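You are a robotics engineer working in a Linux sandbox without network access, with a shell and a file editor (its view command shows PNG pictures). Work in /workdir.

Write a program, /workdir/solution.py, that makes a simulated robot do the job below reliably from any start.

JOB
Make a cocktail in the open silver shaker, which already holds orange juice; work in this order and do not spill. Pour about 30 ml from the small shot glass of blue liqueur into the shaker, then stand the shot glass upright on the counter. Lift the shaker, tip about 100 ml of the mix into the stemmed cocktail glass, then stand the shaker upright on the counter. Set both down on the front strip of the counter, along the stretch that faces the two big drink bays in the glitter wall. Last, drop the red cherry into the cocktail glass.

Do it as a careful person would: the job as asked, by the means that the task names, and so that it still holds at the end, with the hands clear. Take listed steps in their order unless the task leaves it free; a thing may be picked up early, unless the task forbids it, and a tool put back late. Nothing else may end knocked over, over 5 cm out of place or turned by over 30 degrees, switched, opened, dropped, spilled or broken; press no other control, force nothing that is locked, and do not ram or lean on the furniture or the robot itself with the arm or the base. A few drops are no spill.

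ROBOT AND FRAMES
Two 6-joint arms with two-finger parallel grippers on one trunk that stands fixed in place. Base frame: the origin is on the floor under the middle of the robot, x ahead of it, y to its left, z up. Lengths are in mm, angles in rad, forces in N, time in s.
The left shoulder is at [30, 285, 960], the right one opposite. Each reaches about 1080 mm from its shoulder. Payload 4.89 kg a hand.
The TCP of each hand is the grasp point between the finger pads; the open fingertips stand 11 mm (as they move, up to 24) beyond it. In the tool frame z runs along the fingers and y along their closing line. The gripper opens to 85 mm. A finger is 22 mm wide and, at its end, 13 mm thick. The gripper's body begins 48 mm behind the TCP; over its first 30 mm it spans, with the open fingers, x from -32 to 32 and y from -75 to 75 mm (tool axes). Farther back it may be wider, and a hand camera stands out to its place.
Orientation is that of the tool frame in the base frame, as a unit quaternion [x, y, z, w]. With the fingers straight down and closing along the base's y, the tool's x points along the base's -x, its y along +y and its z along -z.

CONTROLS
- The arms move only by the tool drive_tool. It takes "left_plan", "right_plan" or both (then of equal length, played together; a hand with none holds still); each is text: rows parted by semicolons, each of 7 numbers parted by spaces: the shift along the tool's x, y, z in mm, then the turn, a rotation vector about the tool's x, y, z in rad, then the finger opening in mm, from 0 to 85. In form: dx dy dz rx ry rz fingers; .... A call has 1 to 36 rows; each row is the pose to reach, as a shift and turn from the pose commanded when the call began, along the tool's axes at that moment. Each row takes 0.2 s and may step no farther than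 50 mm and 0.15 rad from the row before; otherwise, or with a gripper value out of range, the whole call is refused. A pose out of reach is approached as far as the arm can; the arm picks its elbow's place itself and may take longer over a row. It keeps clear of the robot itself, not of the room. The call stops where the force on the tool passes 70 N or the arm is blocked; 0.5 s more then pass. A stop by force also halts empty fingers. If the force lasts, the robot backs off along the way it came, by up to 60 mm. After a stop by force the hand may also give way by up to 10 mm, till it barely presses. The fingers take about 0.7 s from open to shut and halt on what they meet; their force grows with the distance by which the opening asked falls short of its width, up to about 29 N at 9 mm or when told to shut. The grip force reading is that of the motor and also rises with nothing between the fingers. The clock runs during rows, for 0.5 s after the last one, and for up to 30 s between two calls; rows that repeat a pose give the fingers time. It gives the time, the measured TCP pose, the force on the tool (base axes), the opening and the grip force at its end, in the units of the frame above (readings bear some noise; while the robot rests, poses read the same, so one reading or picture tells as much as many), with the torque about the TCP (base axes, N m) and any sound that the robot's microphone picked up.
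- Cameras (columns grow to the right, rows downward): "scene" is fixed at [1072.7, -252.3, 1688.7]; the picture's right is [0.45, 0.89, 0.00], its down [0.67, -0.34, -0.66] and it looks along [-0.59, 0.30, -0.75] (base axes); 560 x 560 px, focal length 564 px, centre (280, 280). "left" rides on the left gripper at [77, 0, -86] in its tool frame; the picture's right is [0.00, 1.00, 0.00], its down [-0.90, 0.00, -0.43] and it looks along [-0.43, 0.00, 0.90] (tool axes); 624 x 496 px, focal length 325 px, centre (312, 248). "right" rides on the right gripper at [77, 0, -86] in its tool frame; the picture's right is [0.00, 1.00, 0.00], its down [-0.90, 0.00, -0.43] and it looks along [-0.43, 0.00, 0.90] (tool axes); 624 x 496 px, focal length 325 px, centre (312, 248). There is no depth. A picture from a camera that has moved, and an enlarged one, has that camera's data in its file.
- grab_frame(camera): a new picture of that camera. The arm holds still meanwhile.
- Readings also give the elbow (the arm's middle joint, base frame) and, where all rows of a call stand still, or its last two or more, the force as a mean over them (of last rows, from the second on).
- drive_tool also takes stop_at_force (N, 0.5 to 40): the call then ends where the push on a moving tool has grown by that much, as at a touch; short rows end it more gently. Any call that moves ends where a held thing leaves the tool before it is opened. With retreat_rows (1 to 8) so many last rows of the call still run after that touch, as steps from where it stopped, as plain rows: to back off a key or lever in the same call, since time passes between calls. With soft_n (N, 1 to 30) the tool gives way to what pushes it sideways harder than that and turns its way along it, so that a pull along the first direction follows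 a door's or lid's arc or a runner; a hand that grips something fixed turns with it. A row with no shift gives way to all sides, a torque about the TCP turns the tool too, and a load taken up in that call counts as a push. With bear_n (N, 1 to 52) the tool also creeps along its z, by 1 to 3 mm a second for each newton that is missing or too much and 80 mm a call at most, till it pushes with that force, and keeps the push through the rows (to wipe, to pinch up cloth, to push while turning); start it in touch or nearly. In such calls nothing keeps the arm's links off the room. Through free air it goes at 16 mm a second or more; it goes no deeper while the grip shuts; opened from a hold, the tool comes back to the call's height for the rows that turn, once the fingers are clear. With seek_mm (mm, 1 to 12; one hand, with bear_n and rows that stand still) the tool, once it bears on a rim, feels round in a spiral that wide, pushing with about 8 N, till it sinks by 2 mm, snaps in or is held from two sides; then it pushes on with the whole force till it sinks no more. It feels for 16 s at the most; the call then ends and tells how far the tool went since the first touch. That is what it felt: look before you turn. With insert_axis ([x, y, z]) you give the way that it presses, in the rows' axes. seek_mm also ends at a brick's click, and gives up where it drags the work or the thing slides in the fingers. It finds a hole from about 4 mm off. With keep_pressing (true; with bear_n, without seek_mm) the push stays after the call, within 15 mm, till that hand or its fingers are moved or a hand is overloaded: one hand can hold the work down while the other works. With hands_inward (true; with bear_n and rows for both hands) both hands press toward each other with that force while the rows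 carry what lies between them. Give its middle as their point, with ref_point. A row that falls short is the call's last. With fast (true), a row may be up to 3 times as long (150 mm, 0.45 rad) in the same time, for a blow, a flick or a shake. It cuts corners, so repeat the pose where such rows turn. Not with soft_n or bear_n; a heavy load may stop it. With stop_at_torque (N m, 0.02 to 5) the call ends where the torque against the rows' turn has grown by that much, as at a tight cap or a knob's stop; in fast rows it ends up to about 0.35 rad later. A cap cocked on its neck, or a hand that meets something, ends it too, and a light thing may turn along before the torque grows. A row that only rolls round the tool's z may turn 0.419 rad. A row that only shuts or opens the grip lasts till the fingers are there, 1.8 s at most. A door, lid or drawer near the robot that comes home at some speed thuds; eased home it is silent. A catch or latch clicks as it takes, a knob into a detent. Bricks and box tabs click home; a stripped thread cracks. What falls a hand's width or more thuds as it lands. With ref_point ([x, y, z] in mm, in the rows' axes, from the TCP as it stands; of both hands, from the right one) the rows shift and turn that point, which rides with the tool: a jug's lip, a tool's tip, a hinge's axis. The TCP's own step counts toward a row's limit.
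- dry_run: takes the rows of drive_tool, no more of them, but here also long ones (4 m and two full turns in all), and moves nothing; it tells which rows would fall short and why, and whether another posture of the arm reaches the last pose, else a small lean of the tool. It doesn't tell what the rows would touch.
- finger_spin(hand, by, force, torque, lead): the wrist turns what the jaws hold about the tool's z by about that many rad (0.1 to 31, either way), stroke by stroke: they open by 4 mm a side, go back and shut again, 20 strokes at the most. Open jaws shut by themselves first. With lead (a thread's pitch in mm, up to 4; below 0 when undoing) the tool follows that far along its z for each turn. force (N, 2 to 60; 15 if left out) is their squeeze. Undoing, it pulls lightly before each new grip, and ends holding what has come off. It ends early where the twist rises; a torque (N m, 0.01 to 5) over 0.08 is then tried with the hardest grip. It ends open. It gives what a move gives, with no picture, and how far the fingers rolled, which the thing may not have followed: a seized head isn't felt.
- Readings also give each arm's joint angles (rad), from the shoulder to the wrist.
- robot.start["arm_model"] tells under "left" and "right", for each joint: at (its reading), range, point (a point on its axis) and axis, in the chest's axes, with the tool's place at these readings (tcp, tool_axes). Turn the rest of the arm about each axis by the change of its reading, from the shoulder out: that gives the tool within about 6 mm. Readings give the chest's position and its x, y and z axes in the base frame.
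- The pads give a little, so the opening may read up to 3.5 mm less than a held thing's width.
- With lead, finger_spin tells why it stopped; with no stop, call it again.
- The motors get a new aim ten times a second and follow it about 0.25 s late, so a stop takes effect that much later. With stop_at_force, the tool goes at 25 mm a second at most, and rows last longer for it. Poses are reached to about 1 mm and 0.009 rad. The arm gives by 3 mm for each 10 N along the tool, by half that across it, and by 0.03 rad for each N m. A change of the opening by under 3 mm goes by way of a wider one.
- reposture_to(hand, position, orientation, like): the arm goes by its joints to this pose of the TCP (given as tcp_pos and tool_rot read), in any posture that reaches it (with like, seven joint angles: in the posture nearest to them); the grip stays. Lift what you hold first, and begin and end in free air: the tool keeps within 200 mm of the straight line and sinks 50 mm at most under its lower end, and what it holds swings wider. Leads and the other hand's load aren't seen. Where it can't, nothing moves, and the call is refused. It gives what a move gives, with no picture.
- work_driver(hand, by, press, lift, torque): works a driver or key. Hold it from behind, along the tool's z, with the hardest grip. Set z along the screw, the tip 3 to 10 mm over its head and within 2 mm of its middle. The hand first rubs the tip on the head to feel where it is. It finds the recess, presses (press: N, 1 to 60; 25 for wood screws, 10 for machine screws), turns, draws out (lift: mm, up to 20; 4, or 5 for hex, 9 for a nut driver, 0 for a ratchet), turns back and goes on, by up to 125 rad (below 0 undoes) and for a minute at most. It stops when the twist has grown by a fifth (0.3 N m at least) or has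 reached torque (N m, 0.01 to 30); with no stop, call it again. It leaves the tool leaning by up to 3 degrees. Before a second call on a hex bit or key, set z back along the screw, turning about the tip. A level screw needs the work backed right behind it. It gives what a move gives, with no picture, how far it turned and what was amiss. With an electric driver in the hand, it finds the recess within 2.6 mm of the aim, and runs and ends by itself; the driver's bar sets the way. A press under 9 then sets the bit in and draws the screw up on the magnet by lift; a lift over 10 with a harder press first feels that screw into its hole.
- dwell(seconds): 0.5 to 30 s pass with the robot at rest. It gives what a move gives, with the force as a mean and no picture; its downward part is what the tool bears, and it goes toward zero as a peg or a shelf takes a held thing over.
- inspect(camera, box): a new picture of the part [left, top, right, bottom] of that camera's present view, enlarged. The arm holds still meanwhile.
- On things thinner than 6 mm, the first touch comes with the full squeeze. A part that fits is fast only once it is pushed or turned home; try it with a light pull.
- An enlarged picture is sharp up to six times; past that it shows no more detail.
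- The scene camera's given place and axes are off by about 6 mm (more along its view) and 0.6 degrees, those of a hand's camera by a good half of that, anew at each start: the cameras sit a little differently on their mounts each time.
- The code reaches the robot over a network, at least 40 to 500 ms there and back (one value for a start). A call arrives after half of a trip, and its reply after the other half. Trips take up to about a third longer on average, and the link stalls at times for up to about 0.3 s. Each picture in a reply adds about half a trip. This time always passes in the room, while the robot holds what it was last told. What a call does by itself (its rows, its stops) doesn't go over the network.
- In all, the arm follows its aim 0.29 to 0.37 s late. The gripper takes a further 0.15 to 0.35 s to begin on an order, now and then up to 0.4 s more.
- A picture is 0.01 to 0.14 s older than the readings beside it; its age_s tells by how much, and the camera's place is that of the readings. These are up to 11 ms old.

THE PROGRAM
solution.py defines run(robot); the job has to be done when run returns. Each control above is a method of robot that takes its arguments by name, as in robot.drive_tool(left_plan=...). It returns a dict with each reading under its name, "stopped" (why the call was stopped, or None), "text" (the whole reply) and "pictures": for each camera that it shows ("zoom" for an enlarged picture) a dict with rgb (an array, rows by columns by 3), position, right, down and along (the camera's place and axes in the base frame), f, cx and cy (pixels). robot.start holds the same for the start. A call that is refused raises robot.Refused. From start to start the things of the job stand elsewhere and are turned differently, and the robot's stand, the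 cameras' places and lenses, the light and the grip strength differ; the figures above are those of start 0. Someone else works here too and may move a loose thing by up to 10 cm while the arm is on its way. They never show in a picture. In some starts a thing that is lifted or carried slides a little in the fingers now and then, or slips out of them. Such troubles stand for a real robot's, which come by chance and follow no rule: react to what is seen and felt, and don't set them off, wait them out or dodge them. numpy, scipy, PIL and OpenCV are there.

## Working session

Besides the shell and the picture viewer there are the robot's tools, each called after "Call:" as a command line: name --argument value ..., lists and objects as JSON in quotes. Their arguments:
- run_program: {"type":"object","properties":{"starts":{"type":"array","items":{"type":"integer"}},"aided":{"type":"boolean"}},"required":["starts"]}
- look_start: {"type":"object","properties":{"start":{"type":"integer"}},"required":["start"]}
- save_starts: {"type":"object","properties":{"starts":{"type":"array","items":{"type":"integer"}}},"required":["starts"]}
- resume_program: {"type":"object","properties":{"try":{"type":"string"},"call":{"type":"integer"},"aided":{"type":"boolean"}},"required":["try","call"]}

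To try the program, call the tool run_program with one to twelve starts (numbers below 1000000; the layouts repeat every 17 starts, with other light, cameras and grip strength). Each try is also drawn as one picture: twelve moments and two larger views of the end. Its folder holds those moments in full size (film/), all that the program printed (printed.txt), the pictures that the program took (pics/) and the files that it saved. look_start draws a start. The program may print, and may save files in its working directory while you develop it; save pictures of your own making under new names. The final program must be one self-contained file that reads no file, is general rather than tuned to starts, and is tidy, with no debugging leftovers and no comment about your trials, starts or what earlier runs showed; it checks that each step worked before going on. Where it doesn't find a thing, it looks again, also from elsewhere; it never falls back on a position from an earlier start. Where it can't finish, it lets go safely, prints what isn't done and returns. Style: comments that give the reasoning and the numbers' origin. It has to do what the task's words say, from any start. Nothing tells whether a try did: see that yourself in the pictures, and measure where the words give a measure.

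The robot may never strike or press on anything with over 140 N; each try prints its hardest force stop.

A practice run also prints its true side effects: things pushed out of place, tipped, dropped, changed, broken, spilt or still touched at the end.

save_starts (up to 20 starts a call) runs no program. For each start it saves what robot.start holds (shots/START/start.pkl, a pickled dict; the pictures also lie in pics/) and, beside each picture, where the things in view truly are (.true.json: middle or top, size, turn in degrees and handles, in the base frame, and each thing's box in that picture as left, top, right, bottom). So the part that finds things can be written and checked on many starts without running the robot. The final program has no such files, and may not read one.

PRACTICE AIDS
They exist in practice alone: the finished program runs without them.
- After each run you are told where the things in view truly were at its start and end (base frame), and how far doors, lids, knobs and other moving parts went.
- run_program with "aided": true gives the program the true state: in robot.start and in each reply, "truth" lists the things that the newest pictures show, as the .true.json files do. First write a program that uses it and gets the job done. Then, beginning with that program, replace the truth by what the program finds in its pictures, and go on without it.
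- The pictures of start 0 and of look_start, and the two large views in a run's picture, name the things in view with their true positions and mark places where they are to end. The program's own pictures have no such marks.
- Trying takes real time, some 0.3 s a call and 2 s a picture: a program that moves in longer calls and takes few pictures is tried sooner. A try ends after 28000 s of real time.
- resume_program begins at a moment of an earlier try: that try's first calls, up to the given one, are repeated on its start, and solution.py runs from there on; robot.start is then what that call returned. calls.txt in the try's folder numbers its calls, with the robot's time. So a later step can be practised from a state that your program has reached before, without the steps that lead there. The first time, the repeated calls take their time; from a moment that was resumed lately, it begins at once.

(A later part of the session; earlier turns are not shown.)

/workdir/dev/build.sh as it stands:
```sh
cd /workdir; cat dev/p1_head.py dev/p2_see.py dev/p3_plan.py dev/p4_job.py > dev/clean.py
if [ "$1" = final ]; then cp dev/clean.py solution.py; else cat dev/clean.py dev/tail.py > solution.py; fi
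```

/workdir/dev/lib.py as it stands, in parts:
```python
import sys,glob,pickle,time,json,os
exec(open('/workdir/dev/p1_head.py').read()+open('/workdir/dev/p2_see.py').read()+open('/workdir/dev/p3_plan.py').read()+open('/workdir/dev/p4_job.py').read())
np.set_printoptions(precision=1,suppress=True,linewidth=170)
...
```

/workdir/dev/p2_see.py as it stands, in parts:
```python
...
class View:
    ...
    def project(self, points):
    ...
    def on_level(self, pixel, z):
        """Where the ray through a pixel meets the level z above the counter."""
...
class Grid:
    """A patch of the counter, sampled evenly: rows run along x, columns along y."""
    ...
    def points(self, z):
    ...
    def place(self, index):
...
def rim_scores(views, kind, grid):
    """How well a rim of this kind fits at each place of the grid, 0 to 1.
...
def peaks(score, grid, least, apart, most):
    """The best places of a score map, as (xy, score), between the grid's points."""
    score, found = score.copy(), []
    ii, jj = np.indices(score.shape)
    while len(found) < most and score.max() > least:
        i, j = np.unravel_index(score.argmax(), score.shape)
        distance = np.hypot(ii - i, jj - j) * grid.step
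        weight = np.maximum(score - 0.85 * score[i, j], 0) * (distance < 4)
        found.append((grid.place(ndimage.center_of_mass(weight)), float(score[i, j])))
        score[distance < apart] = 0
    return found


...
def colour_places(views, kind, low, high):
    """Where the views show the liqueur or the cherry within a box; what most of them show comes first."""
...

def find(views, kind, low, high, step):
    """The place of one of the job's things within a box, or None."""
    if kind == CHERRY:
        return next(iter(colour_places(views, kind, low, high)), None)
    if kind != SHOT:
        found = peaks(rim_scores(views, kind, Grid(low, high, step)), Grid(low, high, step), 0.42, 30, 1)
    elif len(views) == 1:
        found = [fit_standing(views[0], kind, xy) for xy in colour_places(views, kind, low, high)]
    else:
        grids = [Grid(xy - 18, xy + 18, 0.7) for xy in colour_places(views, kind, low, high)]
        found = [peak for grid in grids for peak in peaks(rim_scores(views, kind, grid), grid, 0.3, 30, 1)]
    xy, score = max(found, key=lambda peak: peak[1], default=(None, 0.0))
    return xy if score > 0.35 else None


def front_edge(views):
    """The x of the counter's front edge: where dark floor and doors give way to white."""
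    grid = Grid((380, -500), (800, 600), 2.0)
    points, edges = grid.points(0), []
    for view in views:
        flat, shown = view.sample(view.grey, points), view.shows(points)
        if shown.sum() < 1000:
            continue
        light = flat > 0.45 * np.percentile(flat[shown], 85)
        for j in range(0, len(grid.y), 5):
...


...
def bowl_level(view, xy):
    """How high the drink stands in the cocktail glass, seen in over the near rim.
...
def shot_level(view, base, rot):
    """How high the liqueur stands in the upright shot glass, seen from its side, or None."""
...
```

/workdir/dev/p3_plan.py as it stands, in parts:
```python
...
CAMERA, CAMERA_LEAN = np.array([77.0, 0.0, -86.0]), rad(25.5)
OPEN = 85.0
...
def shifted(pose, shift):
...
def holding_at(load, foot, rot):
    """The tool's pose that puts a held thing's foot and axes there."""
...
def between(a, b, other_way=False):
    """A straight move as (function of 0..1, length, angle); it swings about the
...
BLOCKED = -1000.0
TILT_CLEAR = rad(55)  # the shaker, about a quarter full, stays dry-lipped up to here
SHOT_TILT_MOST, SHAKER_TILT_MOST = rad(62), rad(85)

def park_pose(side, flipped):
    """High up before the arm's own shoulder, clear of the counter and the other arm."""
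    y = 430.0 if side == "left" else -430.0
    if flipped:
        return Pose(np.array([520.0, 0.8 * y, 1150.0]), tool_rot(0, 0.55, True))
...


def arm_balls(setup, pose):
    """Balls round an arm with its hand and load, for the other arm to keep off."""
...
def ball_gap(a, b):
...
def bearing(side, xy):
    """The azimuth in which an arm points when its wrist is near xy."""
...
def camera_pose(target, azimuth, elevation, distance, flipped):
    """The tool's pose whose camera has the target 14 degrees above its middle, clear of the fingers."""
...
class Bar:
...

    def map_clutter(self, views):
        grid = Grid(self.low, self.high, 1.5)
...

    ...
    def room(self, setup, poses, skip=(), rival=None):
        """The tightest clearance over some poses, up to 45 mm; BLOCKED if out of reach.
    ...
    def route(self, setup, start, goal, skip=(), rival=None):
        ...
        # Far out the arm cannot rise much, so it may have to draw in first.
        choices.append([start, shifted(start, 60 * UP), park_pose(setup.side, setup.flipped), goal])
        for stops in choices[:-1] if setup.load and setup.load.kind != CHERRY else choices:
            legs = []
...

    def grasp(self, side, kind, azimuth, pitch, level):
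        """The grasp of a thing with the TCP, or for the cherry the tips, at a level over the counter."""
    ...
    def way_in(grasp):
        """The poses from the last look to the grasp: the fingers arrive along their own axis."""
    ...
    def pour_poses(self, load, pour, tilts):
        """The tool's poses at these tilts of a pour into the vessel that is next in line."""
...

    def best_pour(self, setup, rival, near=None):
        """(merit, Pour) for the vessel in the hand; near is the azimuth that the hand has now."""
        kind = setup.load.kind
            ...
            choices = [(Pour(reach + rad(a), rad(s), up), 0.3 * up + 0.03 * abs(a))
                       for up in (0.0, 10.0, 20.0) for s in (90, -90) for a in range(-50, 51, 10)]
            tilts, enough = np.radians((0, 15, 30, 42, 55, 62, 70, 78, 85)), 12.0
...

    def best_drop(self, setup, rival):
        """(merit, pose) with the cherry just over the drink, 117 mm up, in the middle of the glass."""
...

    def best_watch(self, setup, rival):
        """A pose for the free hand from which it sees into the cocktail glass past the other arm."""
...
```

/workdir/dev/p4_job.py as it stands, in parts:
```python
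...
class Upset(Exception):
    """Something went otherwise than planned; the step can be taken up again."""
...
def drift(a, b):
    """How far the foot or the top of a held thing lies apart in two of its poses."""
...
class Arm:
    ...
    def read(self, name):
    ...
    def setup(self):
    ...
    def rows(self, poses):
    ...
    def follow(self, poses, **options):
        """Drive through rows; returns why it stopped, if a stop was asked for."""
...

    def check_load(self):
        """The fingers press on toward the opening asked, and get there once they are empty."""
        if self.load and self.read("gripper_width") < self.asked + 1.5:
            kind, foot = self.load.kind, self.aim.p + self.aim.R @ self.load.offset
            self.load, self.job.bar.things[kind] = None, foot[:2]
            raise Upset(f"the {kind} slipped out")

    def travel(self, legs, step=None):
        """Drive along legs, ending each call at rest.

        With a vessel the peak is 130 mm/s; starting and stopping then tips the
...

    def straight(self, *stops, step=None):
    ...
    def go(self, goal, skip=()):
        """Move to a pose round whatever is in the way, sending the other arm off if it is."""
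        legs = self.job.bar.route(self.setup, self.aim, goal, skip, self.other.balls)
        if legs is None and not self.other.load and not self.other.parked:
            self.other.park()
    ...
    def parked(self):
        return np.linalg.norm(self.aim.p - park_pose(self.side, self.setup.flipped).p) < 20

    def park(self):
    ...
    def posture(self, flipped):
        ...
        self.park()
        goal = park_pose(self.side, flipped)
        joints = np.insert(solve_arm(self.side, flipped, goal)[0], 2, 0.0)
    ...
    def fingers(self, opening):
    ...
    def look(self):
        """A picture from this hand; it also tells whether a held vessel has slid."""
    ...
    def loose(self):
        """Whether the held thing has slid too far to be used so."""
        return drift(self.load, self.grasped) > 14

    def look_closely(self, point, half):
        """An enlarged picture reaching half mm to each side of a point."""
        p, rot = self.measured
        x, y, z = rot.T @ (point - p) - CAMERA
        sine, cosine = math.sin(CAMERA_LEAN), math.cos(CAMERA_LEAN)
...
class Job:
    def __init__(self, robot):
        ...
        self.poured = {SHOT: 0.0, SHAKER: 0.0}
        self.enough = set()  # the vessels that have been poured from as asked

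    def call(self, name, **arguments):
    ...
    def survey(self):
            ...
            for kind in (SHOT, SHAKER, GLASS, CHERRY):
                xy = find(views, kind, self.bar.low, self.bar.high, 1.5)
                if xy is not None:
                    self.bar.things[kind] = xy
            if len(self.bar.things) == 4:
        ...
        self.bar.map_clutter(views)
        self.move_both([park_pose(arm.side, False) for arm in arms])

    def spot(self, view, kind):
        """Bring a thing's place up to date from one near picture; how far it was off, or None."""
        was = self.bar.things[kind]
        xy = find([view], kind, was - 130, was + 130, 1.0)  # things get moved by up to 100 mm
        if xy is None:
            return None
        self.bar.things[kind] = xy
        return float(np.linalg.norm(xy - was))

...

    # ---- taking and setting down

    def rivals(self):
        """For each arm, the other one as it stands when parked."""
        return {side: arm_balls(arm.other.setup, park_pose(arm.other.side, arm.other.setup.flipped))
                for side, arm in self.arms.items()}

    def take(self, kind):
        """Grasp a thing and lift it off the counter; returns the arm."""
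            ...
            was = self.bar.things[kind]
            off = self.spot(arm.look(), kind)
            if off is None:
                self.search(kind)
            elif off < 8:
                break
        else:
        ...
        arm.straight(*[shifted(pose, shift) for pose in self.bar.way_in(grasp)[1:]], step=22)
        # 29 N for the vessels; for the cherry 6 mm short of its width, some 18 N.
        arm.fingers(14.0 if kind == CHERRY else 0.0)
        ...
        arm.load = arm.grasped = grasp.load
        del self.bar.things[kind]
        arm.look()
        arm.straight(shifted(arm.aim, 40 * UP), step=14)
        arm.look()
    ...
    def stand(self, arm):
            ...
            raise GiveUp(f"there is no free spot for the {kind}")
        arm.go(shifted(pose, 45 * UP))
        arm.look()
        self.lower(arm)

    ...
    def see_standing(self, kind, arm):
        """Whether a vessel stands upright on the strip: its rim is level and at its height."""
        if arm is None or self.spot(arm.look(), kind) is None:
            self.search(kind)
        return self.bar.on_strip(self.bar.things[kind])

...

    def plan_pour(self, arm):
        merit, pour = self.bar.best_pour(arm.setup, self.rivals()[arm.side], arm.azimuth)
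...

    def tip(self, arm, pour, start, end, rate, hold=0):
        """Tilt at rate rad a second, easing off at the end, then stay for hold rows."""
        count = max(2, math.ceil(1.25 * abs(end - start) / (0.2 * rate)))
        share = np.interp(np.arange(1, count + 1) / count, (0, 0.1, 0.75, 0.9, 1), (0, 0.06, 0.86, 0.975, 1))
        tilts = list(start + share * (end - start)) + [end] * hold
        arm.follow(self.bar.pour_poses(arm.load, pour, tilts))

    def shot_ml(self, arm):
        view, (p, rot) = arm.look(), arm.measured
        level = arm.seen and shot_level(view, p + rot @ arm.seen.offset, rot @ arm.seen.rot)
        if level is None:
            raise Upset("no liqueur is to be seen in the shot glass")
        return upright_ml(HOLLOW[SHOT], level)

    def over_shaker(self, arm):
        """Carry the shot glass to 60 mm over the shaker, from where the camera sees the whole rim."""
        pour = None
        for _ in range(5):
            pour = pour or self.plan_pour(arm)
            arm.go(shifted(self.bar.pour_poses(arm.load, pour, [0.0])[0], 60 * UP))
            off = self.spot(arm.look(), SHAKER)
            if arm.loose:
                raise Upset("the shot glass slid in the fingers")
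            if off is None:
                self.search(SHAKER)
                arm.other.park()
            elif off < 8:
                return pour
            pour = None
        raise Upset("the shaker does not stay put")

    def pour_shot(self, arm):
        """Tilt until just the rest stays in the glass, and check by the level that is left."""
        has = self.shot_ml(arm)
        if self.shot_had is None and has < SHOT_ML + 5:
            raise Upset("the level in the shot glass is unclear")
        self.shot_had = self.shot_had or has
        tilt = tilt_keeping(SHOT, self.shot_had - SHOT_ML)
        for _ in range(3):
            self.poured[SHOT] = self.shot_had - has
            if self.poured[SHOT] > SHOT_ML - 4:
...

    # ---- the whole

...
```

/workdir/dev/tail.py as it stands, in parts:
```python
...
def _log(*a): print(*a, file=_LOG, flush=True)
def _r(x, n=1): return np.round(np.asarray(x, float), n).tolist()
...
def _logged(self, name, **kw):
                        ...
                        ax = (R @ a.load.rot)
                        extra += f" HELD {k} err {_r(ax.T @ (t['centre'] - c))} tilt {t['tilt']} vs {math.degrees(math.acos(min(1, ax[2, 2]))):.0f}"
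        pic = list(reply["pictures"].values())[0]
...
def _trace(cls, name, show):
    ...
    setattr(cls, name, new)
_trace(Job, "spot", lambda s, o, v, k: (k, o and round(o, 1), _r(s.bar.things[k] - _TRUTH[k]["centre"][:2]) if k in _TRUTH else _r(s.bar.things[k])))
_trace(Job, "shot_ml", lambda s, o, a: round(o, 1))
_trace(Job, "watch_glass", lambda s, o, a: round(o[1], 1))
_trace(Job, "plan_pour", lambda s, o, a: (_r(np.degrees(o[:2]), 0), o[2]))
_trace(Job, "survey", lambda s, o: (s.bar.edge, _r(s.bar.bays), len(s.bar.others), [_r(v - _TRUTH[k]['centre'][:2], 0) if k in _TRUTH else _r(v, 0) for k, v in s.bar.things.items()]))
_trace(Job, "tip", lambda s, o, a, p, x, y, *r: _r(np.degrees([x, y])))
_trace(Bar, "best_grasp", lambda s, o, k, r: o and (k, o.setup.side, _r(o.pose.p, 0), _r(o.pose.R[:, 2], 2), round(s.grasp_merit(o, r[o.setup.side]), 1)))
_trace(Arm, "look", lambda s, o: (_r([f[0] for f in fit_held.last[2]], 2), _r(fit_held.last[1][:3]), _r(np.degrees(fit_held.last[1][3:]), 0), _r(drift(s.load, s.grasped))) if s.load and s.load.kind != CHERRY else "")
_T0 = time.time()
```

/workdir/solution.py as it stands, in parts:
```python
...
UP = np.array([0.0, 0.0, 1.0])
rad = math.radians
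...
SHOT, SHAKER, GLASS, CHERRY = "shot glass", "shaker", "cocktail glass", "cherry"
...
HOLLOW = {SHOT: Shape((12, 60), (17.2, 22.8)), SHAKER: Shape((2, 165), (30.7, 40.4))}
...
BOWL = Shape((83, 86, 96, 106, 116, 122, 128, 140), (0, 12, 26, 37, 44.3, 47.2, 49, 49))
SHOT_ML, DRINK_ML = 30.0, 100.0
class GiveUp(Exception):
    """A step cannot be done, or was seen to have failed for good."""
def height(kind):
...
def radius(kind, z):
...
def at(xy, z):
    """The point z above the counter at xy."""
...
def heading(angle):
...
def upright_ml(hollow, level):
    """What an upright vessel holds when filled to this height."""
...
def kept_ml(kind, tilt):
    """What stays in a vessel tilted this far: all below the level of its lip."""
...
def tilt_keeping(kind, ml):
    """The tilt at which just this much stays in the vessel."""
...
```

```bash
cd /workdir && python - <<'E'
s=open('dev/p2_see.py').read()
a=s.index('def find(views'); b=s.index('def front_edge')
s=s[:a]+'''def find(views, kind, low, high, expected=None, others=()):
    """The place of one of the job's things within a box, or None.

    True rims score over 0.6 unless half hidden, chance fits up to 0.5. From a
    single place another rim, at another height, can look just like this one,
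    so the others, given as (kind, xy), are blanked where they appear.
    """
    if kind == CHERRY:
        return next(iter(colour_places(views, kind, low, high)), None)
    if kind != SHOT:
        grid = Grid(low, high, 1.0 if len(views) == 1 else 1.5)
        score, places = rim_scores(views, kind, grid), grid.points(0)[..., :2]
        for other, xy in others:
            seeming = [view.on_level(view.project(at(xy, height(other))), height(kind))[:2] for view in views]
            for centre in seeming if len(views) == 1 else [xy]:
                score[np.linalg.norm(places - centre, axis=2) < 22] = 0
        if expected is not None:
            score += 0.2 * np.clip(2 - np.linalg.norm(places - expected, axis=2) / 12, 0, 1)
        found = peaks(score, grid, 0.63 if len(views) == 1 else 0.55, 30, 1)
    elif len(views) == 1:
        found = [fit_standing(views[0], kind, xy) for xy in colour_places(views, kind, low, high)]
    else:
        grids = [Grid(xy - 18, xy + 18, 0.7) for xy in colour_places(views, kind, low, high)]
        found = [peak for grid in grids for peak in peaks(rim_scores(views, kind, grid), grid, 0.3, 30, 1)]
    xy, score = max(found, key=lambda peak: peak[1], default=(None, 0.0))
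    return xy if score > 0.35 else None  # the blue has vouched for the shot glass already


'''+s[b:]
s=s.replace('''        weight = np.maximum(score - 0.85 * score[i, j], 0) * (distance < 4)''','''        weight = np.maximum(score - 0.88 * score[i, j], 0) * (distance < 4)''')
open('dev/p2_see.py','w').write(s)

s=open('dev/p3_plan.py').read()
s=s.replace('''def park_pose(side, flipped):
    """High up before the arm's own shoulder, clear of the counter and the other arm."""
    y = 430.0 if side == "left" else -430.0
    if flipped:''','''def park_pose(setup):
    """High up before the arm's own shoulder, clear of the counter and the other arm."""
    y = 430.0 if setup.side == "left" else -430.0
    if setup.load and setup.load.kind != CHERRY:
        return holding_at(setup.load, at((600, 0.8 * y), 210), np.eye(3))
    if setup.flipped:''')
s=s.replace('''park_pose(setup.side, setup.flipped), goal])
        for stops in choices[:-1] if setup.load and setup.load.kind != CHERRY else choices:''','''park_pose(setup), goal])
        for stops in choices:''')
s=s.replace('''    def best_pour(self, setup, rival, near=None):
        """(merit, Pour) for the vessel in the hand; near is the azimuth that the hand has now."""''','''    def best_pour(self, setup, rival, near=None, rolls=(90, -90)):
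        """(merit, Pour) for the vessel in the hand; near is the azimuth that the hand has now."""''')
s=s.replace("for up in (0.0, 10.0, 20.0) for s in (90, -90) for a","for up in (0.0, 10.0, 20.0) for s in rolls for a")
a=s.index("    def best_watch(")
s=s[:a]+'''    def best_watch(self, setup, pourer, pour):
        """(merit, pose) for the free hand, to see into the cocktail glass past the pouring arm."""
        poses = self.pour_poses(pourer.load, pour, np.radians((0, 30, 55, 70, 85)))
        rival = np.vstack([arm_balls(pourer, pose) for pose in poses])
        screen = np.vstack([arm_balls(pourer, pose) for pose in poses[2:]])
        xy = self.things[GLASS]
        target, reach = at(xy, height(GLASS)), bearing(setup.side, xy)
        rim = [target + 45 * heading(a) - 10 * UP for a in np.arange(12) * math.pi / 6]
        best = (BLOCKED, None)
        for distance in (300, 370, 450):
            for a in range(-90, 91, 15):
                pose = camera_pose(target, reach + rad(a), rad(32), distance, setup.flipped)
                merit = self.merit(setup, [pose], (), rival, 30.0) - 30
                if merit < -25:
                    continue
                lens = pose.p + pose.R @ CAMERA
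                rays = [np.column_stack([np.linspace(lens, point, 20)[1:], np.zeros(19)]) for point in rim]
                hidden = sum(ball_gap(ray, screen) < 0 for ray in rays)
                merit -= 4 * hidden + 0.03 * (distance - 300) + 0.02 * abs(a)
                best = max(best, (merit, pose), key=lambda b: b[0])
        return best
'''
s=s.replace('''    def map_clutter(self, views):''','''    def rims(self, but):
        """(kind, xy) of all that stands here and has a rim, but for one thing."""
        return [(kind, xy) for kind, xy in [*self.things.items(), *self.others] if kind not in (but, CHERRY)]

    def map_clutter(self, views):''')
open('dev/p3_plan.py','w').write(s)

s=open('dev/p4_job.py').read()
a=s.index("    def check_load(self):"); b=s.index("    def travel(self")
s=s[:a]+'''    def check_load(self):
        """The fingers press on, so they shut past a thing's least width once it is gone."""
        if self.load and self.read("gripper_width") < 2 * radius(self.load.kind, 0) - 4.5:
            kind, foot = self.load.kind, self.aim.p + self.aim.R @ self.load.offset
            self.load, self.job.bar.things[kind] = None, foot[:2]
            self.fingers(OPEN)
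            self.straight(shifted(self.aim, 60 * UP))
            raise Upset(f"the {kind} slipped out")

'''+s[b:]
s=s.replace("park_pose(self.side, self.setup.flipped)","park_pose(self.setup)")
s=s.replace("goal = park_pose(self.side, flipped)","goal = park_pose(self.setup._replace(flipped=flipped))")
s=s.replace("[park_pose(arm.side, False) for arm in arms]","[park_pose(arm.setup) for arm in arms]")
s=s.replace('''        return {side: arm_balls(arm.other.setup, park_pose(arm.other.side, arm.other.setup.flipped))
                for side, arm in self.arms.items()}''','''        return {side: arm_balls(arm.other.setup, park_pose(arm.other.setup)) for side, arm in self.arms.items()}''')
s=s.replace("if legs is None and not self.other.load and not self.other.parked:","if legs is None and not self.other.parked:")
s=s.replace("self.bar.low, self.bar.high, 1.5)\n                if xy is not None:\n                    self.bar.things","self.bar.low, self.bar.high)\n                if xy is not None:\n                    self.bar.things")
a=s.index("    def spot(self"); b=s.index("    # ---- taking and setting down")
s=s[:a]+'''    def sight(self, view, kind):
        """Where one near picture shows a thing, or None; things get moved by up to 100 mm."""
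        was = self.bar.things[kind]
        return find([view], kind, was - 130, was + 130, was, self.bar.rims(kind))

    def spot(self, view, kind):
        """Bring a thing's place up to date from one near picture; whether it was about there.

        If it does not show at all, it is searched for.
        """
        was, xy = self.bar.things[kind], self.sight(view, kind)
        if xy is None:
            self.search(kind)
            return False
        off, ray = xy - was, at(xy, height(kind)) - view.position
        if np.linalg.norm(off) > 10:
            self.bar.things[kind] = xy
            return False
        # A slanting view is sure across its direction, but errs by up to 5 mm along it.
        ray /= np.linalg.norm(ray)
        self.bar.things[kind] = xy - ray[:2] * (off @ ray[:2])
        return True

    def search(self, kind):
        """Look for a thing from above with a free hand: round its last place, then all along."""
        bar = self.bar
        rounds = [([np.array([x, y]) for y in (450, 200, -50, -300) for x in bar.edge + np.array([100, 280])],
                   bar.low, bar.high)]
        if kind in bar.things:
            was = bar.things[kind]
            rounds.insert(0, ([was + d for d in ((20, 0), (-40, 90), (-40, -90))], was - 200, was + 200))
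        for places, low, high in rounds:
            views = []
            for xy in places:
                free = sorted((arm for arm in self.arms.values() if not arm.load),
                              key=lambda arm: (arm.side == "left") != (xy[1] > 0))
                for arm, elevation in [(a, e) for a in free for e in (65, 52, 40)]:
                    pose = camera_pose(at(xy, 60), bearing(arm.side, xy), rad(elevation), 400, arm.setup.flipped)
                    if bar.room(arm.setup, [pose], (), self.rivals()[arm.side]) > 20:
                        arm.other.park()
                        arm.go(pose)
                        views.append(arm.look())
                        break
            xy = find(views, kind, low, high, None, bar.rims(kind)) if views else None
            if xy is not None:
                bar.things[kind] = xy
                return
        raise GiveUp(f"the {kind} is not to be seen standing on the counter")

'''+s[b:]
a=s.index("            was = self.bar.things[kind]\n            off = self.spot(arm.look(), kind)"); b=s.index("        # 29 N for the vessels")
s=s[:a]+'''            was = self.bar.things[kind]
            if self.spot(arm.look(), kind) and self.close_in(arm, grasp, self.bar.things[kind] - was):
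                break
        else:
            raise Upset(f"the {kind} does not stay put")
'''+s[b:]
s=s.replace('''    def take(self, kind):''','''    def close_in(self, arm, grasp, shift):
        """Bring the open fingers round a thing, looking after each leg; back out if it has gone."""
        kind, way = grasp.load.kind, [shifted(pose, np.append(shift, 0)) for pose in self.bar.way_in(grasp)]
        for k in range(1, len(way)):
            arm.straight(way[k], step=22)
            view, was = arm.look(), self.bar.things[kind]
            xy, score = (self.sight(view, kind), 1.0) if kind == CHERRY else fit_standing(view, kind, was)
            if xy is None or score < 0.2 or np.linalg.norm(xy - was) > 10:
                arm.straight(*way[k - 1::-1], step=22)
                return False
        return True

    def take(self, kind):''')
s=s.replace('''        del self.bar.things[kind]
        arm.look()
''','''        del self.bar.things[kind]
''')
s=s.replace('''        arm.go(shifted(pose, 45 * UP))
        arm.look()
''','''        arm.go(shifted(pose, 45 * UP))
        arm.look()
''')
s=s.replace('''        if arm is None or self.spot(arm.look(), kind) is None:
            self.search(kind)
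''','''        if arm:
            self.spot(arm.look(), kind)
        else:
            self.search(kind)
''')
a=s.index("    def plan_pour(self"); b=s.index("    # ---- the whole")
s=s[:a]+'''    def tip(self, arm, pour, start, end, rate, hold=0):
        """Tilt at rate rad a second, easing off at the end, then stay for hold rows."""
        count = max(2, math.ceil(1.25 * abs(end - start) / (0.2 * rate)))
        share = np.interp(np.arange(count + 1) / count, (0, 0.1, 0.75, 0.9, 1), (0, 0.06, 0.86, 0.975, 1))
        first, *poses = self.bar.pour_poses(arm.load, pour, list(start + share * (end - start)) + [end] * hold)
        _, length, angle = between(arm.aim, first)
        if length > 3 or angle > 0.03:  # the vessel has slid, and is brought back over the mouth
            arm.straight(first, step=16)
        arm.follow(poses)

    def shot_ml(self, arm):
        """What the held shot glass holds; the level is read again from higher up if it is unclear."""
        for _ in range(3):
            view, (p, rot) = arm.look(), arm.measured
            level = arm.seen and shot_level(view, p + rot @ arm.seen.offset, rot @ arm.seen.rot)
            if level:
                return upright_ml(HOLLOW[SHOT], level)
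            arm.straight(shifted(arm.aim, 25 * UP), step=16)
        raise Upset("no liqueur is to be seen in the shot glass")

    def over_shaker(self, arm):
        """Bring the shot glass over the shaker, by way of 60 mm higher, where the camera sees the whole rim."""
        for _ in range(5):
            merit, pour = self.bar.best_pour(arm.setup, self.rivals()[arm.side], arm.azimuth)
            if merit < -15:
                raise GiveUp("there is no room to pour from the shot glass")
            arm.other.park()
            arm.go(shifted(self.bar.pour_poses(arm.load, pour, [0.0])[0], 60 * UP))
            if self.spot(arm.look(), SHAKER):
                arm.need_firm_hold()
                arm.straight(self.bar.pour_poses(arm.load, pour, [0.0])[0], step=16)
                arm.look()
                arm.need_firm_hold()
                return pour
        raise Upset("the shaker does not stay put")

    def pour_shot(self, arm):
        """Tilt until just the rest stays in the glass, and check by the level that is left."""
        has = self.shot_ml(arm)
        if self.shot_had is None and has < SHOT_ML + 5:
            raise Upset("the level in the shot glass is unclear")
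        self.shot_had = self.shot_had or has
        rest = self.shot_had - SHOT_ML - 2  # the syrupy liqueur leaves its last 2 ml very slowly
        for _ in range(3):
            self.poured[SHOT] = self.shot_had - has
            if self.poured[SHOT] > SHOT_ML - 5:
                return
            pour, tilt = self.over_shaker(arm), min(tilt_keeping(SHOT, rest), SHOT_TILT_MOST)
            self.tip(arm, pour, 0.0, tilt, rad(14), hold=10)
            self.tip(arm, pour, tilt, 0.0, rad(25), hold=5)  # the last drops fall from its foot
            arm.straight(shifted(arm.aim, 40 * UP), step=16)
            has = self.shot_ml(arm)
            rest -= SHOT_ML - (self.shot_had - has)
        self.poured[SHOT] = self.shot_had - has

    def plan_drink(self, arm):
        """The way to pour from the shaker, and the other hand's post for watching it."""
        plans = []
        for roll in (90, -90):
            merit, pour = self.bar.best_pour(arm.setup, self.rivals()[arm.side], arm.azimuth, [roll])
            if merit > -15:
                view, post = self.bar.best_watch(arm.other.setup, arm.setup, pour)
                plans += [(merit + view, pour, post)] if post else []
        if not plans:
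            raise GiveUp("there is no room to pour from the shaker and watch it")
        return max(plans, key=lambda plan: plan[0])[1:]

    def view_glass(self, watcher):
        return watcher.look_closely(at(self.bar.things[GLASS], height(GLASS) - 10), 130)

    def read_glass(self, watcher):
        """The ml in the cocktail glass, 0 if none shows; None if the glass is not in its place."""
        view = self.view_glass(watcher)
        xy = self.sight(view, GLASS)
        if xy is None or np.linalg.norm(xy - self.bar.things[GLASS]) > 14:
            return None
        level = bowl_level(view, xy)
        return upright_ml(BOWL, level) if level else 0.0

    def over_glass(self, arm):
        """Set the other hand to watch the cocktail glass, and bring the shaker, upright, beside it."""
        watcher = arm.other
        for _ in range(5):
            pour, post = self.plan_drink(arm)
            watcher.go(post)
            if self.spot(self.view_glass(watcher), GLASS):
                arm.go(self.bar.pour_poses(arm.load, pour, [0.0])[0])
                watcher.go(post)  # it may have had to make way
                arm.look()
                arm.need_firm_hold()
                return pour
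        raise Upset("the cocktail glass does not stay put")

    def pour_drink(self, arm):
        """Tilt in steps, each worth less than what is still missing, reading the level after each."""
        pour, tilt, portion = self.over_glass(arm), TILT_CLEAR, 0.0
        self.tip(arm, pour, 0.0, tilt, rad(22))
        for _ in range(14):
            arm.look()
            ml = self.read_glass(arm.other)
            if ml is None or arm.loose:
                break
            # Once the drink has shown, it cannot vanish: an unclear level is reckoned instead.
            self.poured[SHAKER] = ml or (self.poured[SHAKER] and self.poured[SHAKER] + portion)
            missing = DRINK_ML - self.poured[SHAKER]
            if missing < 7 or tilt >= SHAKER_TILT_MOST:  # some 4 ml follow while it tips back
                break
            # Until the drink shows, the lip may be dry or just wetted: go on by 70 ml. From then
            # on the shaker gives what its shape says, but the stream lags by up to 12 ml.
            portion = max(missing - 12, 2.5) if self.poured[SHAKER] else 70
            aim = tilt_keeping(SHAKER, kept_ml(SHAKER, max(tilt, self.wet_tilt)) - portion)
            aim, flows = min(aim, SHAKER_TILT_MOST), aim > rad(68)
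            self.tip(arm, pour, tilt, aim, rad(3.5 if flows else 9), hold=8 if flows else 2)
            tilt, self.wet_tilt = aim, aim if self.poured[SHAKER] else 0.0
        self.tip(arm, pour, tilt, TILT_CLEAR, rad(18), hold=4)
        self.tip(arm, pour, TILT_CLEAR, 0.0, rad(22))
        self.poured[SHAKER] = self.read_glass(arm.other) or self.poured[SHAKER]
        if self.poured[SHAKER] < DRINK_ML - 10:
            raise Upset("the pour had to be broken off")

    # ---- the cherry

    def cherry_over_glass(self):
        things = self.bar.things
        return CHERRY in things and np.linalg.norm(things[CHERRY] - things[GLASS]) < 30

    def drop_cherry(self, arm):
        for _ in range(5):
            merit, drop = self.bar.best_drop(arm.setup, self.rivals()[arm.side])
            if merit < -15:
                raise GiveUp("the cocktail glass is out of reach")
            was = self.bar.things[GLASS]
            arm.other.park()
            arm.go(shifted(drop, 70 * UP))  # from here the camera sees the rim beyond the tips
            if self.spot(arm.look(), GLASS):
                break
        else:
            raise Upset("the cocktail glass does not stay put")
        arm.straight(shifted(drop, np.append(self.bar.things[GLASS] - was, 0)), step=16)
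        arm.load, self.bar.things[CHERRY] = None, self.bar.things[GLASS]
        arm.fingers(36.0)
        arm.straight(shifted(arm.aim, 90 * UP), step=25)

    def garnish(self):
        """Let the cherry go just over the drink. It sinks out of sight, so the check is
        that the glass is still under the hand and no cherry lies round it."""
        if not self.cherry_over_glass():
            self.drop_cherry(self.take(CHERRY))
        xy = self.bar.things[GLASS]
        arm = min(self.arms.values(), key=lambda arm: np.linalg.norm(arm.aim.p[:2] - xy))
        view = arm.look()
        stray = find([view], CHERRY, xy - 200, xy + 200)
        if stray is not None and np.linalg.norm(stray - view.on_level(view.project(at(xy, 117)), 9.5)[:2]) > 70:
            self.bar.things[CHERRY] = stray
            raise Upset("the cherry fell beside the glass")
        self.spot(view, GLASS)

'''+s[b:]
s=s.replace('''        return drift(self.load, self.grasped) > 14
''','''        return drift(self.load, self.grasped) > 14

    def need_firm_hold(self):
        if self.loose:
            raise Upset(f"the {self.load.kind} slid in the fingers")
''')
s=s.replace('''        self.enough = set()''','''        self.wet_tilt = 0.0  # how far the shaker has been tilted with the drink running
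        self.enough = set()''')
open('dev/p4_job.py','w').write(s)

s=open('dev/tail.py').read()
s=s.replace('(k, o and round(o, 1), _r(s.bar','(k, o, _r(s.bar')
s=s.replace('_trace(Job, "watch_glass", lambda s, o, a: round(o[1], 1))','_trace(Job, "read_glass", lambda s, o, a: o and round(o, 1))')
s=s.replace('_trace(Job, "plan_pour", lambda s, o, a: (_r(np.degrees(o[:2]), 0), o[2]))','''_trace(Job, "plan_drink", lambda s, o, a: (_r(np.degrees(o[0][:2]), 0), o[0][2]))
_trace(Job, "search", lambda s, o, k: (k, _r(s.bar.things[k])))
_fs = fit_standing
def fit_standing(view, kind, xy):
    o = _fs(view, kind, xy)
    if sys._getframe(1).f_code.co_name == "close_in": _log("   # close", _r(o[0] - xy), round(o[1], 2))
    return o
CAL = True
def _weigh(job, arm):
    if CAL: _log("   # WEIGH", round(np.mean([job.call("dwell", seconds=30)[arm.side + "_mean force"][2] for _ in range(2)]), 3))
_tip = Job.tip
def _tipw(s, arm, pour, a, b, *r, **k):
    if a == 0: _weigh(s, arm)
    _tip(s, arm, pour, a, b, *r, **k)
    if b == 0: _weigh(s, arm)
Job.tip = _tipw''')
s=s.replace('_trace(Job, "tip", lambda s, o, a, p, x, y, *r: _r(np.degrees([x, y])))','_trace(Job, "tip", lambda s, o, a, p, x, y, *r: _r(np.degrees(y)))')
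# log held errors and fits only when they are notable
s=s.replace('''                        extra += f" HELD''','''                        if np.linalg.norm(t['centre'] - c) > 4 or abs(t['tilt'] - math.degrees(math.acos(min(1, ax[2, 2])))) > 3 and k != CHERRY: extra += f" HELD''')
s=s.replace("if s.load and s.load.kind != CHERRY else \"\")","if s.load and s.load.kind != CHERRY and (s.seen is None or s.seen is s.load) else \"\")")
open('dev/tail.py','w').write(s)
E
sh dev/build.sh; python -m pyflakes solution.py 2>/dev/null | head; cat > dev/t_plan.py <<'E'
# planner on all layouts, with a mock robot that does what it is told
exec(open('/workdir/dev/lib.py').read())
import random
def layout(s):
    T={}
    for f in glob.glob(f'shots/{s}/pics/*.true.json'):
        for t in json.load(open(f))['things']: T.setdefault(t['name'],{}).update(t)
    return T
E
python -c "import solution"; rm -f log.txt
```

```text
(no output)
```

Call:
run_program --starts '[1,3,6,9]' --aided true

```text
start 1: the program ran to its end; ended at 461 s after 119 calls; force stops 0; side effects: none; picture: runs/012_start1/film.png
truly, at the start (base frame, mm): shot glass middle [663.0, 138.0, 850.0], turned 85.0 degrees; cocktail shaker middle [748.0, 130.0, 903.0], turned -173.0 degrees; bar counter front top [780.0, 300.0, 820.0], turned -90.0 degrees; cocktail glass middle [668.0, -259.0, 890.0], turned -45.0 degrees; cocktail cherry middle [634.0, -125.0, 829.0], turned -2.0 degrees
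truly, at the end (base frame, mm): shot glass middle [669.0, 351.0, 850.0], turned 147.0 degrees; cocktail shaker middle [811.0, 20.0, 903.0], turned 165.0 degrees; bar counter front top [780.0, 300.0, 820.0], turned -90.0 degrees; cocktail glass middle [668.0, -259.0, 890.0], turned -45.0 degrees; cocktail cherry middle [669.0, -266.0, 922.0], turned 36.0 degrees; soda button middle [715.0, -490.0, 861.0], slid to -0.0 (shut 0.0, open 4.0)
truly, parts that move: cola button slides from 0 (shut) to 4 (open) mm: -0 at the start, -0 to -0 on the way, -0 at the end; soda button slides from 0 (shut) to 4 (open) mm: -0 at the start, -0 to -0 on the way, -0 at the end; top tool unit drawer slides from 0 (shut) to 475 (open) mm: 0 at the start, 0 to 0 on the way, 0 at the end; second tool unit drawer slides from 0 (shut) to 475 (open) mm: 0 at the start, 0 to 0 on the way, 0 at the end; left stock cupboard door turns from 0 (shut) to 108 (open) degrees: 0 at the start, 0 to 0 on the way, 0 at the end
Poured 29 ml of liqueur and 99 ml of the mix.

start 3: the program ran to its end; ended at 441 s after 156 calls; force stops 0; side effects: none; picture: runs/012_start3/film.png
truly, at the start (base frame, mm): shot glass middle [628.0, 301.0, 850.0], turned 71.0 degrees; cocktail shaker middle [902.0, 147.0, 903.0], turned 92.0 degrees; bar counter front top [780.0, 300.0, 820.0], turned -90.0 degrees; cocktail glass middle [698.0, -219.0, 890.0], turned -84.0 degrees; cocktail cherry middle [834.0, -210.0, 829.0], turned 137.0 degrees
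truly, at the end (base frame, mm): shot glass middle [710.0, 25.0, 850.0], turned 124.0 degrees; cocktail shaker middle [902.0, 147.0, 903.0], turned 92.0 degrees; bar counter front top [780.0, 300.0, 820.0], turned -90.0 degrees; cocktail glass middle [698.0, -219.0, 890.0], turned -84.0 degrees; cocktail cherry middle [834.0, -210.0, 829.0], turned 137.0 degrees; soda button middle [715.0, -490.0, 861.0], slid to -0.0 (shut 0.0, open 4.0)
truly, parts that move: soda button slides from 0 (shut) to 4 (open) mm: -0 at the start, -0 to -0 on the way, -0 at the end; cola button slides from 0 (shut) to 4 (open) mm: -0 at the start, -0 to -0 on the way, -0 at the end; top tool unit drawer slides from 0 (shut) to 475 (open) mm: 0 at the start, 0 to 0 on the way, 0 at the end; second tool unit drawer slides from 0 (shut) to 475 (open) mm: 0 at the start, 0 to 0 on the way, 0 at the end
Trying again: the shaker does not stay put.
Trying again: the shaker does not stay put.
Trying again: the shaker does not stay put.
Trying again: the shaker does not stay put.
Trying again: the shaker does not stay put.
Not done, because it went wrong five times: pouring the drink and standing the shaker; dropping in the cherry.
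Poured 28 ml of liqueur and 0 ml of the mix.

start 6: the program ran to its end; ended at 456 s after 152 calls; force stops 0; side effects: none; picture: runs/012_start6/film.png
truly, at the start (base frame, mm): shot glass middle [748.0, 269.0, 850.0], turned -143.0 degrees; cocktail shaker middle [632.0, 91.0, 903.0], turned 37.0 degrees; bar counter front top [780.0, 300.0, 820.0], turned -90.0 degrees; cocktail glass middle [717.0, -143.0, 890.0], turned -14.0 degrees; cocktail cherry middle [785.0, -297.0, 829.0], turned -12.0 degrees
truly, at the end (base frame, mm): shot glass middle [735.0, 300.0, 850.0], turned -146.0 degrees; cocktail shaker middle [618.0, 91.0, 903.0], turned 58.0 degrees; bar counter front top [780.0, 300.0, 820.0], turned -90.0 degrees; cocktail glass middle [717.0, -143.0, 890.0], turned -14.0 degrees; cocktail cherry middle [785.0, -297.0, 829.0], turned -12.0 degrees; soda button middle [715.0, -490.0, 861.0], slid to -0.0 (shut 0.0, open 4.0); cola button middle [715.0, -549.0, 861.0], slid to -0.0 (shut 0.0, open 4.0); mixer main switch middle [710.0, -622.0, 866.0], turned to 90.0 degrees (shut 0.0, open 90.0)
truly, parts that move: soda button slides from 0 (shut) to 4 (open) mm: -0 at the start, -0 to -0 on the way, -0 at the end; cola button slides from 0 (shut) to 4 (open) mm: -0 at the start, -0 to -0 on the way, -0 at the end; top tool unit drawer slides from 0 (shut) to 475 (open) mm: 0 at the start, 0 to 0 on the way, 0 at the end; second tool unit drawer slides from 0 (shut) to 475 (open) mm: 0 at the start, 0 to 0 on the way, 0 at the end; mixer main switch turns from 0 (shut) to 90 (open) degrees: 90 at the start, 90 to 90 on the way, 90 at the end
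Trying again: the shaker does not stay put.
Trying again: the shaker does not stay put.
Trying again: the shaker slid in the fingers.
Trying again: the shaker does not stay put.
Trying again: the shaker does not stay put.
Not done, because it went wrong five times: pouring the drink and standing the shaker; dropping in the cherry.
Poured 28 ml of liqueur and 0 ml of the mix.

start 9: the program ran to its end; ended at 390 s after 156 calls; force stops 0; side effects: none; picture: runs/012_start9/film.png
truly, at the start (base frame, mm): shot glass middle [618.0, 220.0, 850.0], turned 79.0 degrees; cocktail shaker middle [716.0, 10.0, 903.0], turned 160.0 degrees; bar counter front top [780.0, 250.0, 820.0], turned -90.0 degrees; cocktail glass middle [785.0, -350.0, 890.0], turned 95.0 degrees; cocktail cherry middle [824.0, -85.0, 829.0], turned -56.0 degrees; soda button middle [715.0, -540.0, 861.0], slid to -0.0 (shut 0.0, open 4.0)
truly, at the end (base frame, mm): shot glass middle [711.0, 248.0, 850.0], turned 139.0 degrees; cocktail shaker middle [716.0, 10.0, 903.0], turned 160.0 degrees; bar counter front top [780.0, 250.0, 820.0], turned -90.0 degrees; cocktail glass middle [785.0, -350.0, 890.0], turned 95.0 degrees; cocktail cherry middle [824.0, -85.0, 829.0], turned -56.0 degrees; soda button middle [715.0, -540.0, 861.0], slid to -0.0 (shut 0.0, open 4.0); cola button middle [715.0, -599.0, 861.0], slid to -0.0 (shut 0.0, open 4.0)
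truly, parts that move: soda button slides from 0 (shut) to 4 (open) mm: -0 at the start, -0 to -0 on the way, -0 at the end; top tool unit drawer slides from 0 (shut) to 475 (open) mm: 0 at the start, 0 to 0 on the way, 0 at the end; second tool unit drawer slides from 0 (shut) to 475 (open) mm: 0 at the start, 0 to 0 on the way, 0 at the end; cola button slides from 0 (shut) to 4 (open) mm: -0 at the start, -0 to -0 on the way, -0 at the end
Trying again: the shaker does not stay put.
Trying again: the shaker does not stay put.
Trying again: the shaker does not stay put.
Trying again: the shaker does not stay put.
Trying again: the shaker does not stay put.
Not done, because it went wrong five times: pouring the drink and standing the shaker; dropping in the cherry.
Poured 30 ml of liqueur and 0 ml of the mix.
```

```bash
cd /workdir && ls runs | tail -20 && cat dev/lg.sh && wc -l dev/p*.py dev/tail.py && for s in 1 3 6 9; do echo "=== $s"; sh dev/lg.sh 012_start$s | cut -c1-200 | head -90; done
```

```text
007_start1
007_start15
007_start19
007_start27
007_start3
007_start4
008_start0
009_start0
010_start0
010_start2
010_start4
010_start6
011_start0
011_start2
011_start4
011_start6
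012_start1
012_start3
012_start6
012_start9
# short log: only comments, moves and held errors
grep -E '#|MOVED|HELD|force|block' runs/$1/log.txt | sed -E "s/ cpu 0\.[0-9]//; s/^([0-9]+ [0-9.]+) \[[0-9]+\] [a-z_]+ . [^ ]+ \[[^]]*\]/\1/; s/shot glass/shot/g; s/cocktail //g; s/, /,/g; s/ +/ /g; s/\.0([],) ])/\1/g; s/'//g; s/stopped in (row [0-9]+) [^:]*: the force on the tool changed.*/touch \1/; s/^ # //; s/HELD [a-z]+ //" | cut -c1-${2:-120} | tr '\n' '|' | fold -w 4000; echo
   95 dev/p1_head.py
  427 dev/p2_see.py
  469 dev/p3_plan.py
  621 dev/p4_job.py
   70 dev/tail.py
 1682 total
=== 1
survey (568,[-375,1035],4,[[-0,0],[-1,-0],[-0,2],[-2,0]]) cpu 3.7|best_grasp (shot,left,[663,138,853],[0.49,-0.12,-0.87],20)|search (shot,[663,137.9])|spot (shot,False,[-0,-0.1])|best_grasp (shot,left
=== 3
survey (570,[-385,1025],4,[[1,-1],[1,-0],[-1,-0],[3,-3]]) cpu 3.6|best_grasp (shot,left,[629,300,853],[0.5,0.01,-0.87],20) cpu 1.0|spot (shot,True,[2,-0.3])|close [-1.2,0.2] 0.77|shot_ml 49.7 cpu 1.0|
=== 6
survey (576,[-385,1025],4,[[3,3],[0,2],[-1,1],[1,-1]]) cpu 4.3|best_grasp (shot,left,[751,272,853],[0.5,-0.01,-0.87],20)|spot (shot,True,[2.4,0.7])|close [-1.7,-0.8] 0.8|shot_ml 48.6 cpu 1.1|spot (sha
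=== 9
survey (572,[-425,985],4,[[1,-2],[-1,-1],[-1,2],[-0,-1]]) cpu 4.0|best_grasp (shot,left,[619,218,853],[0.5,-0.06,-0.87],20)|spot (shot,True,[1.3,-0.4])|close [-0.5,0] 0.73|shot_ml 49.3 cpu 1.0|spot (s
```

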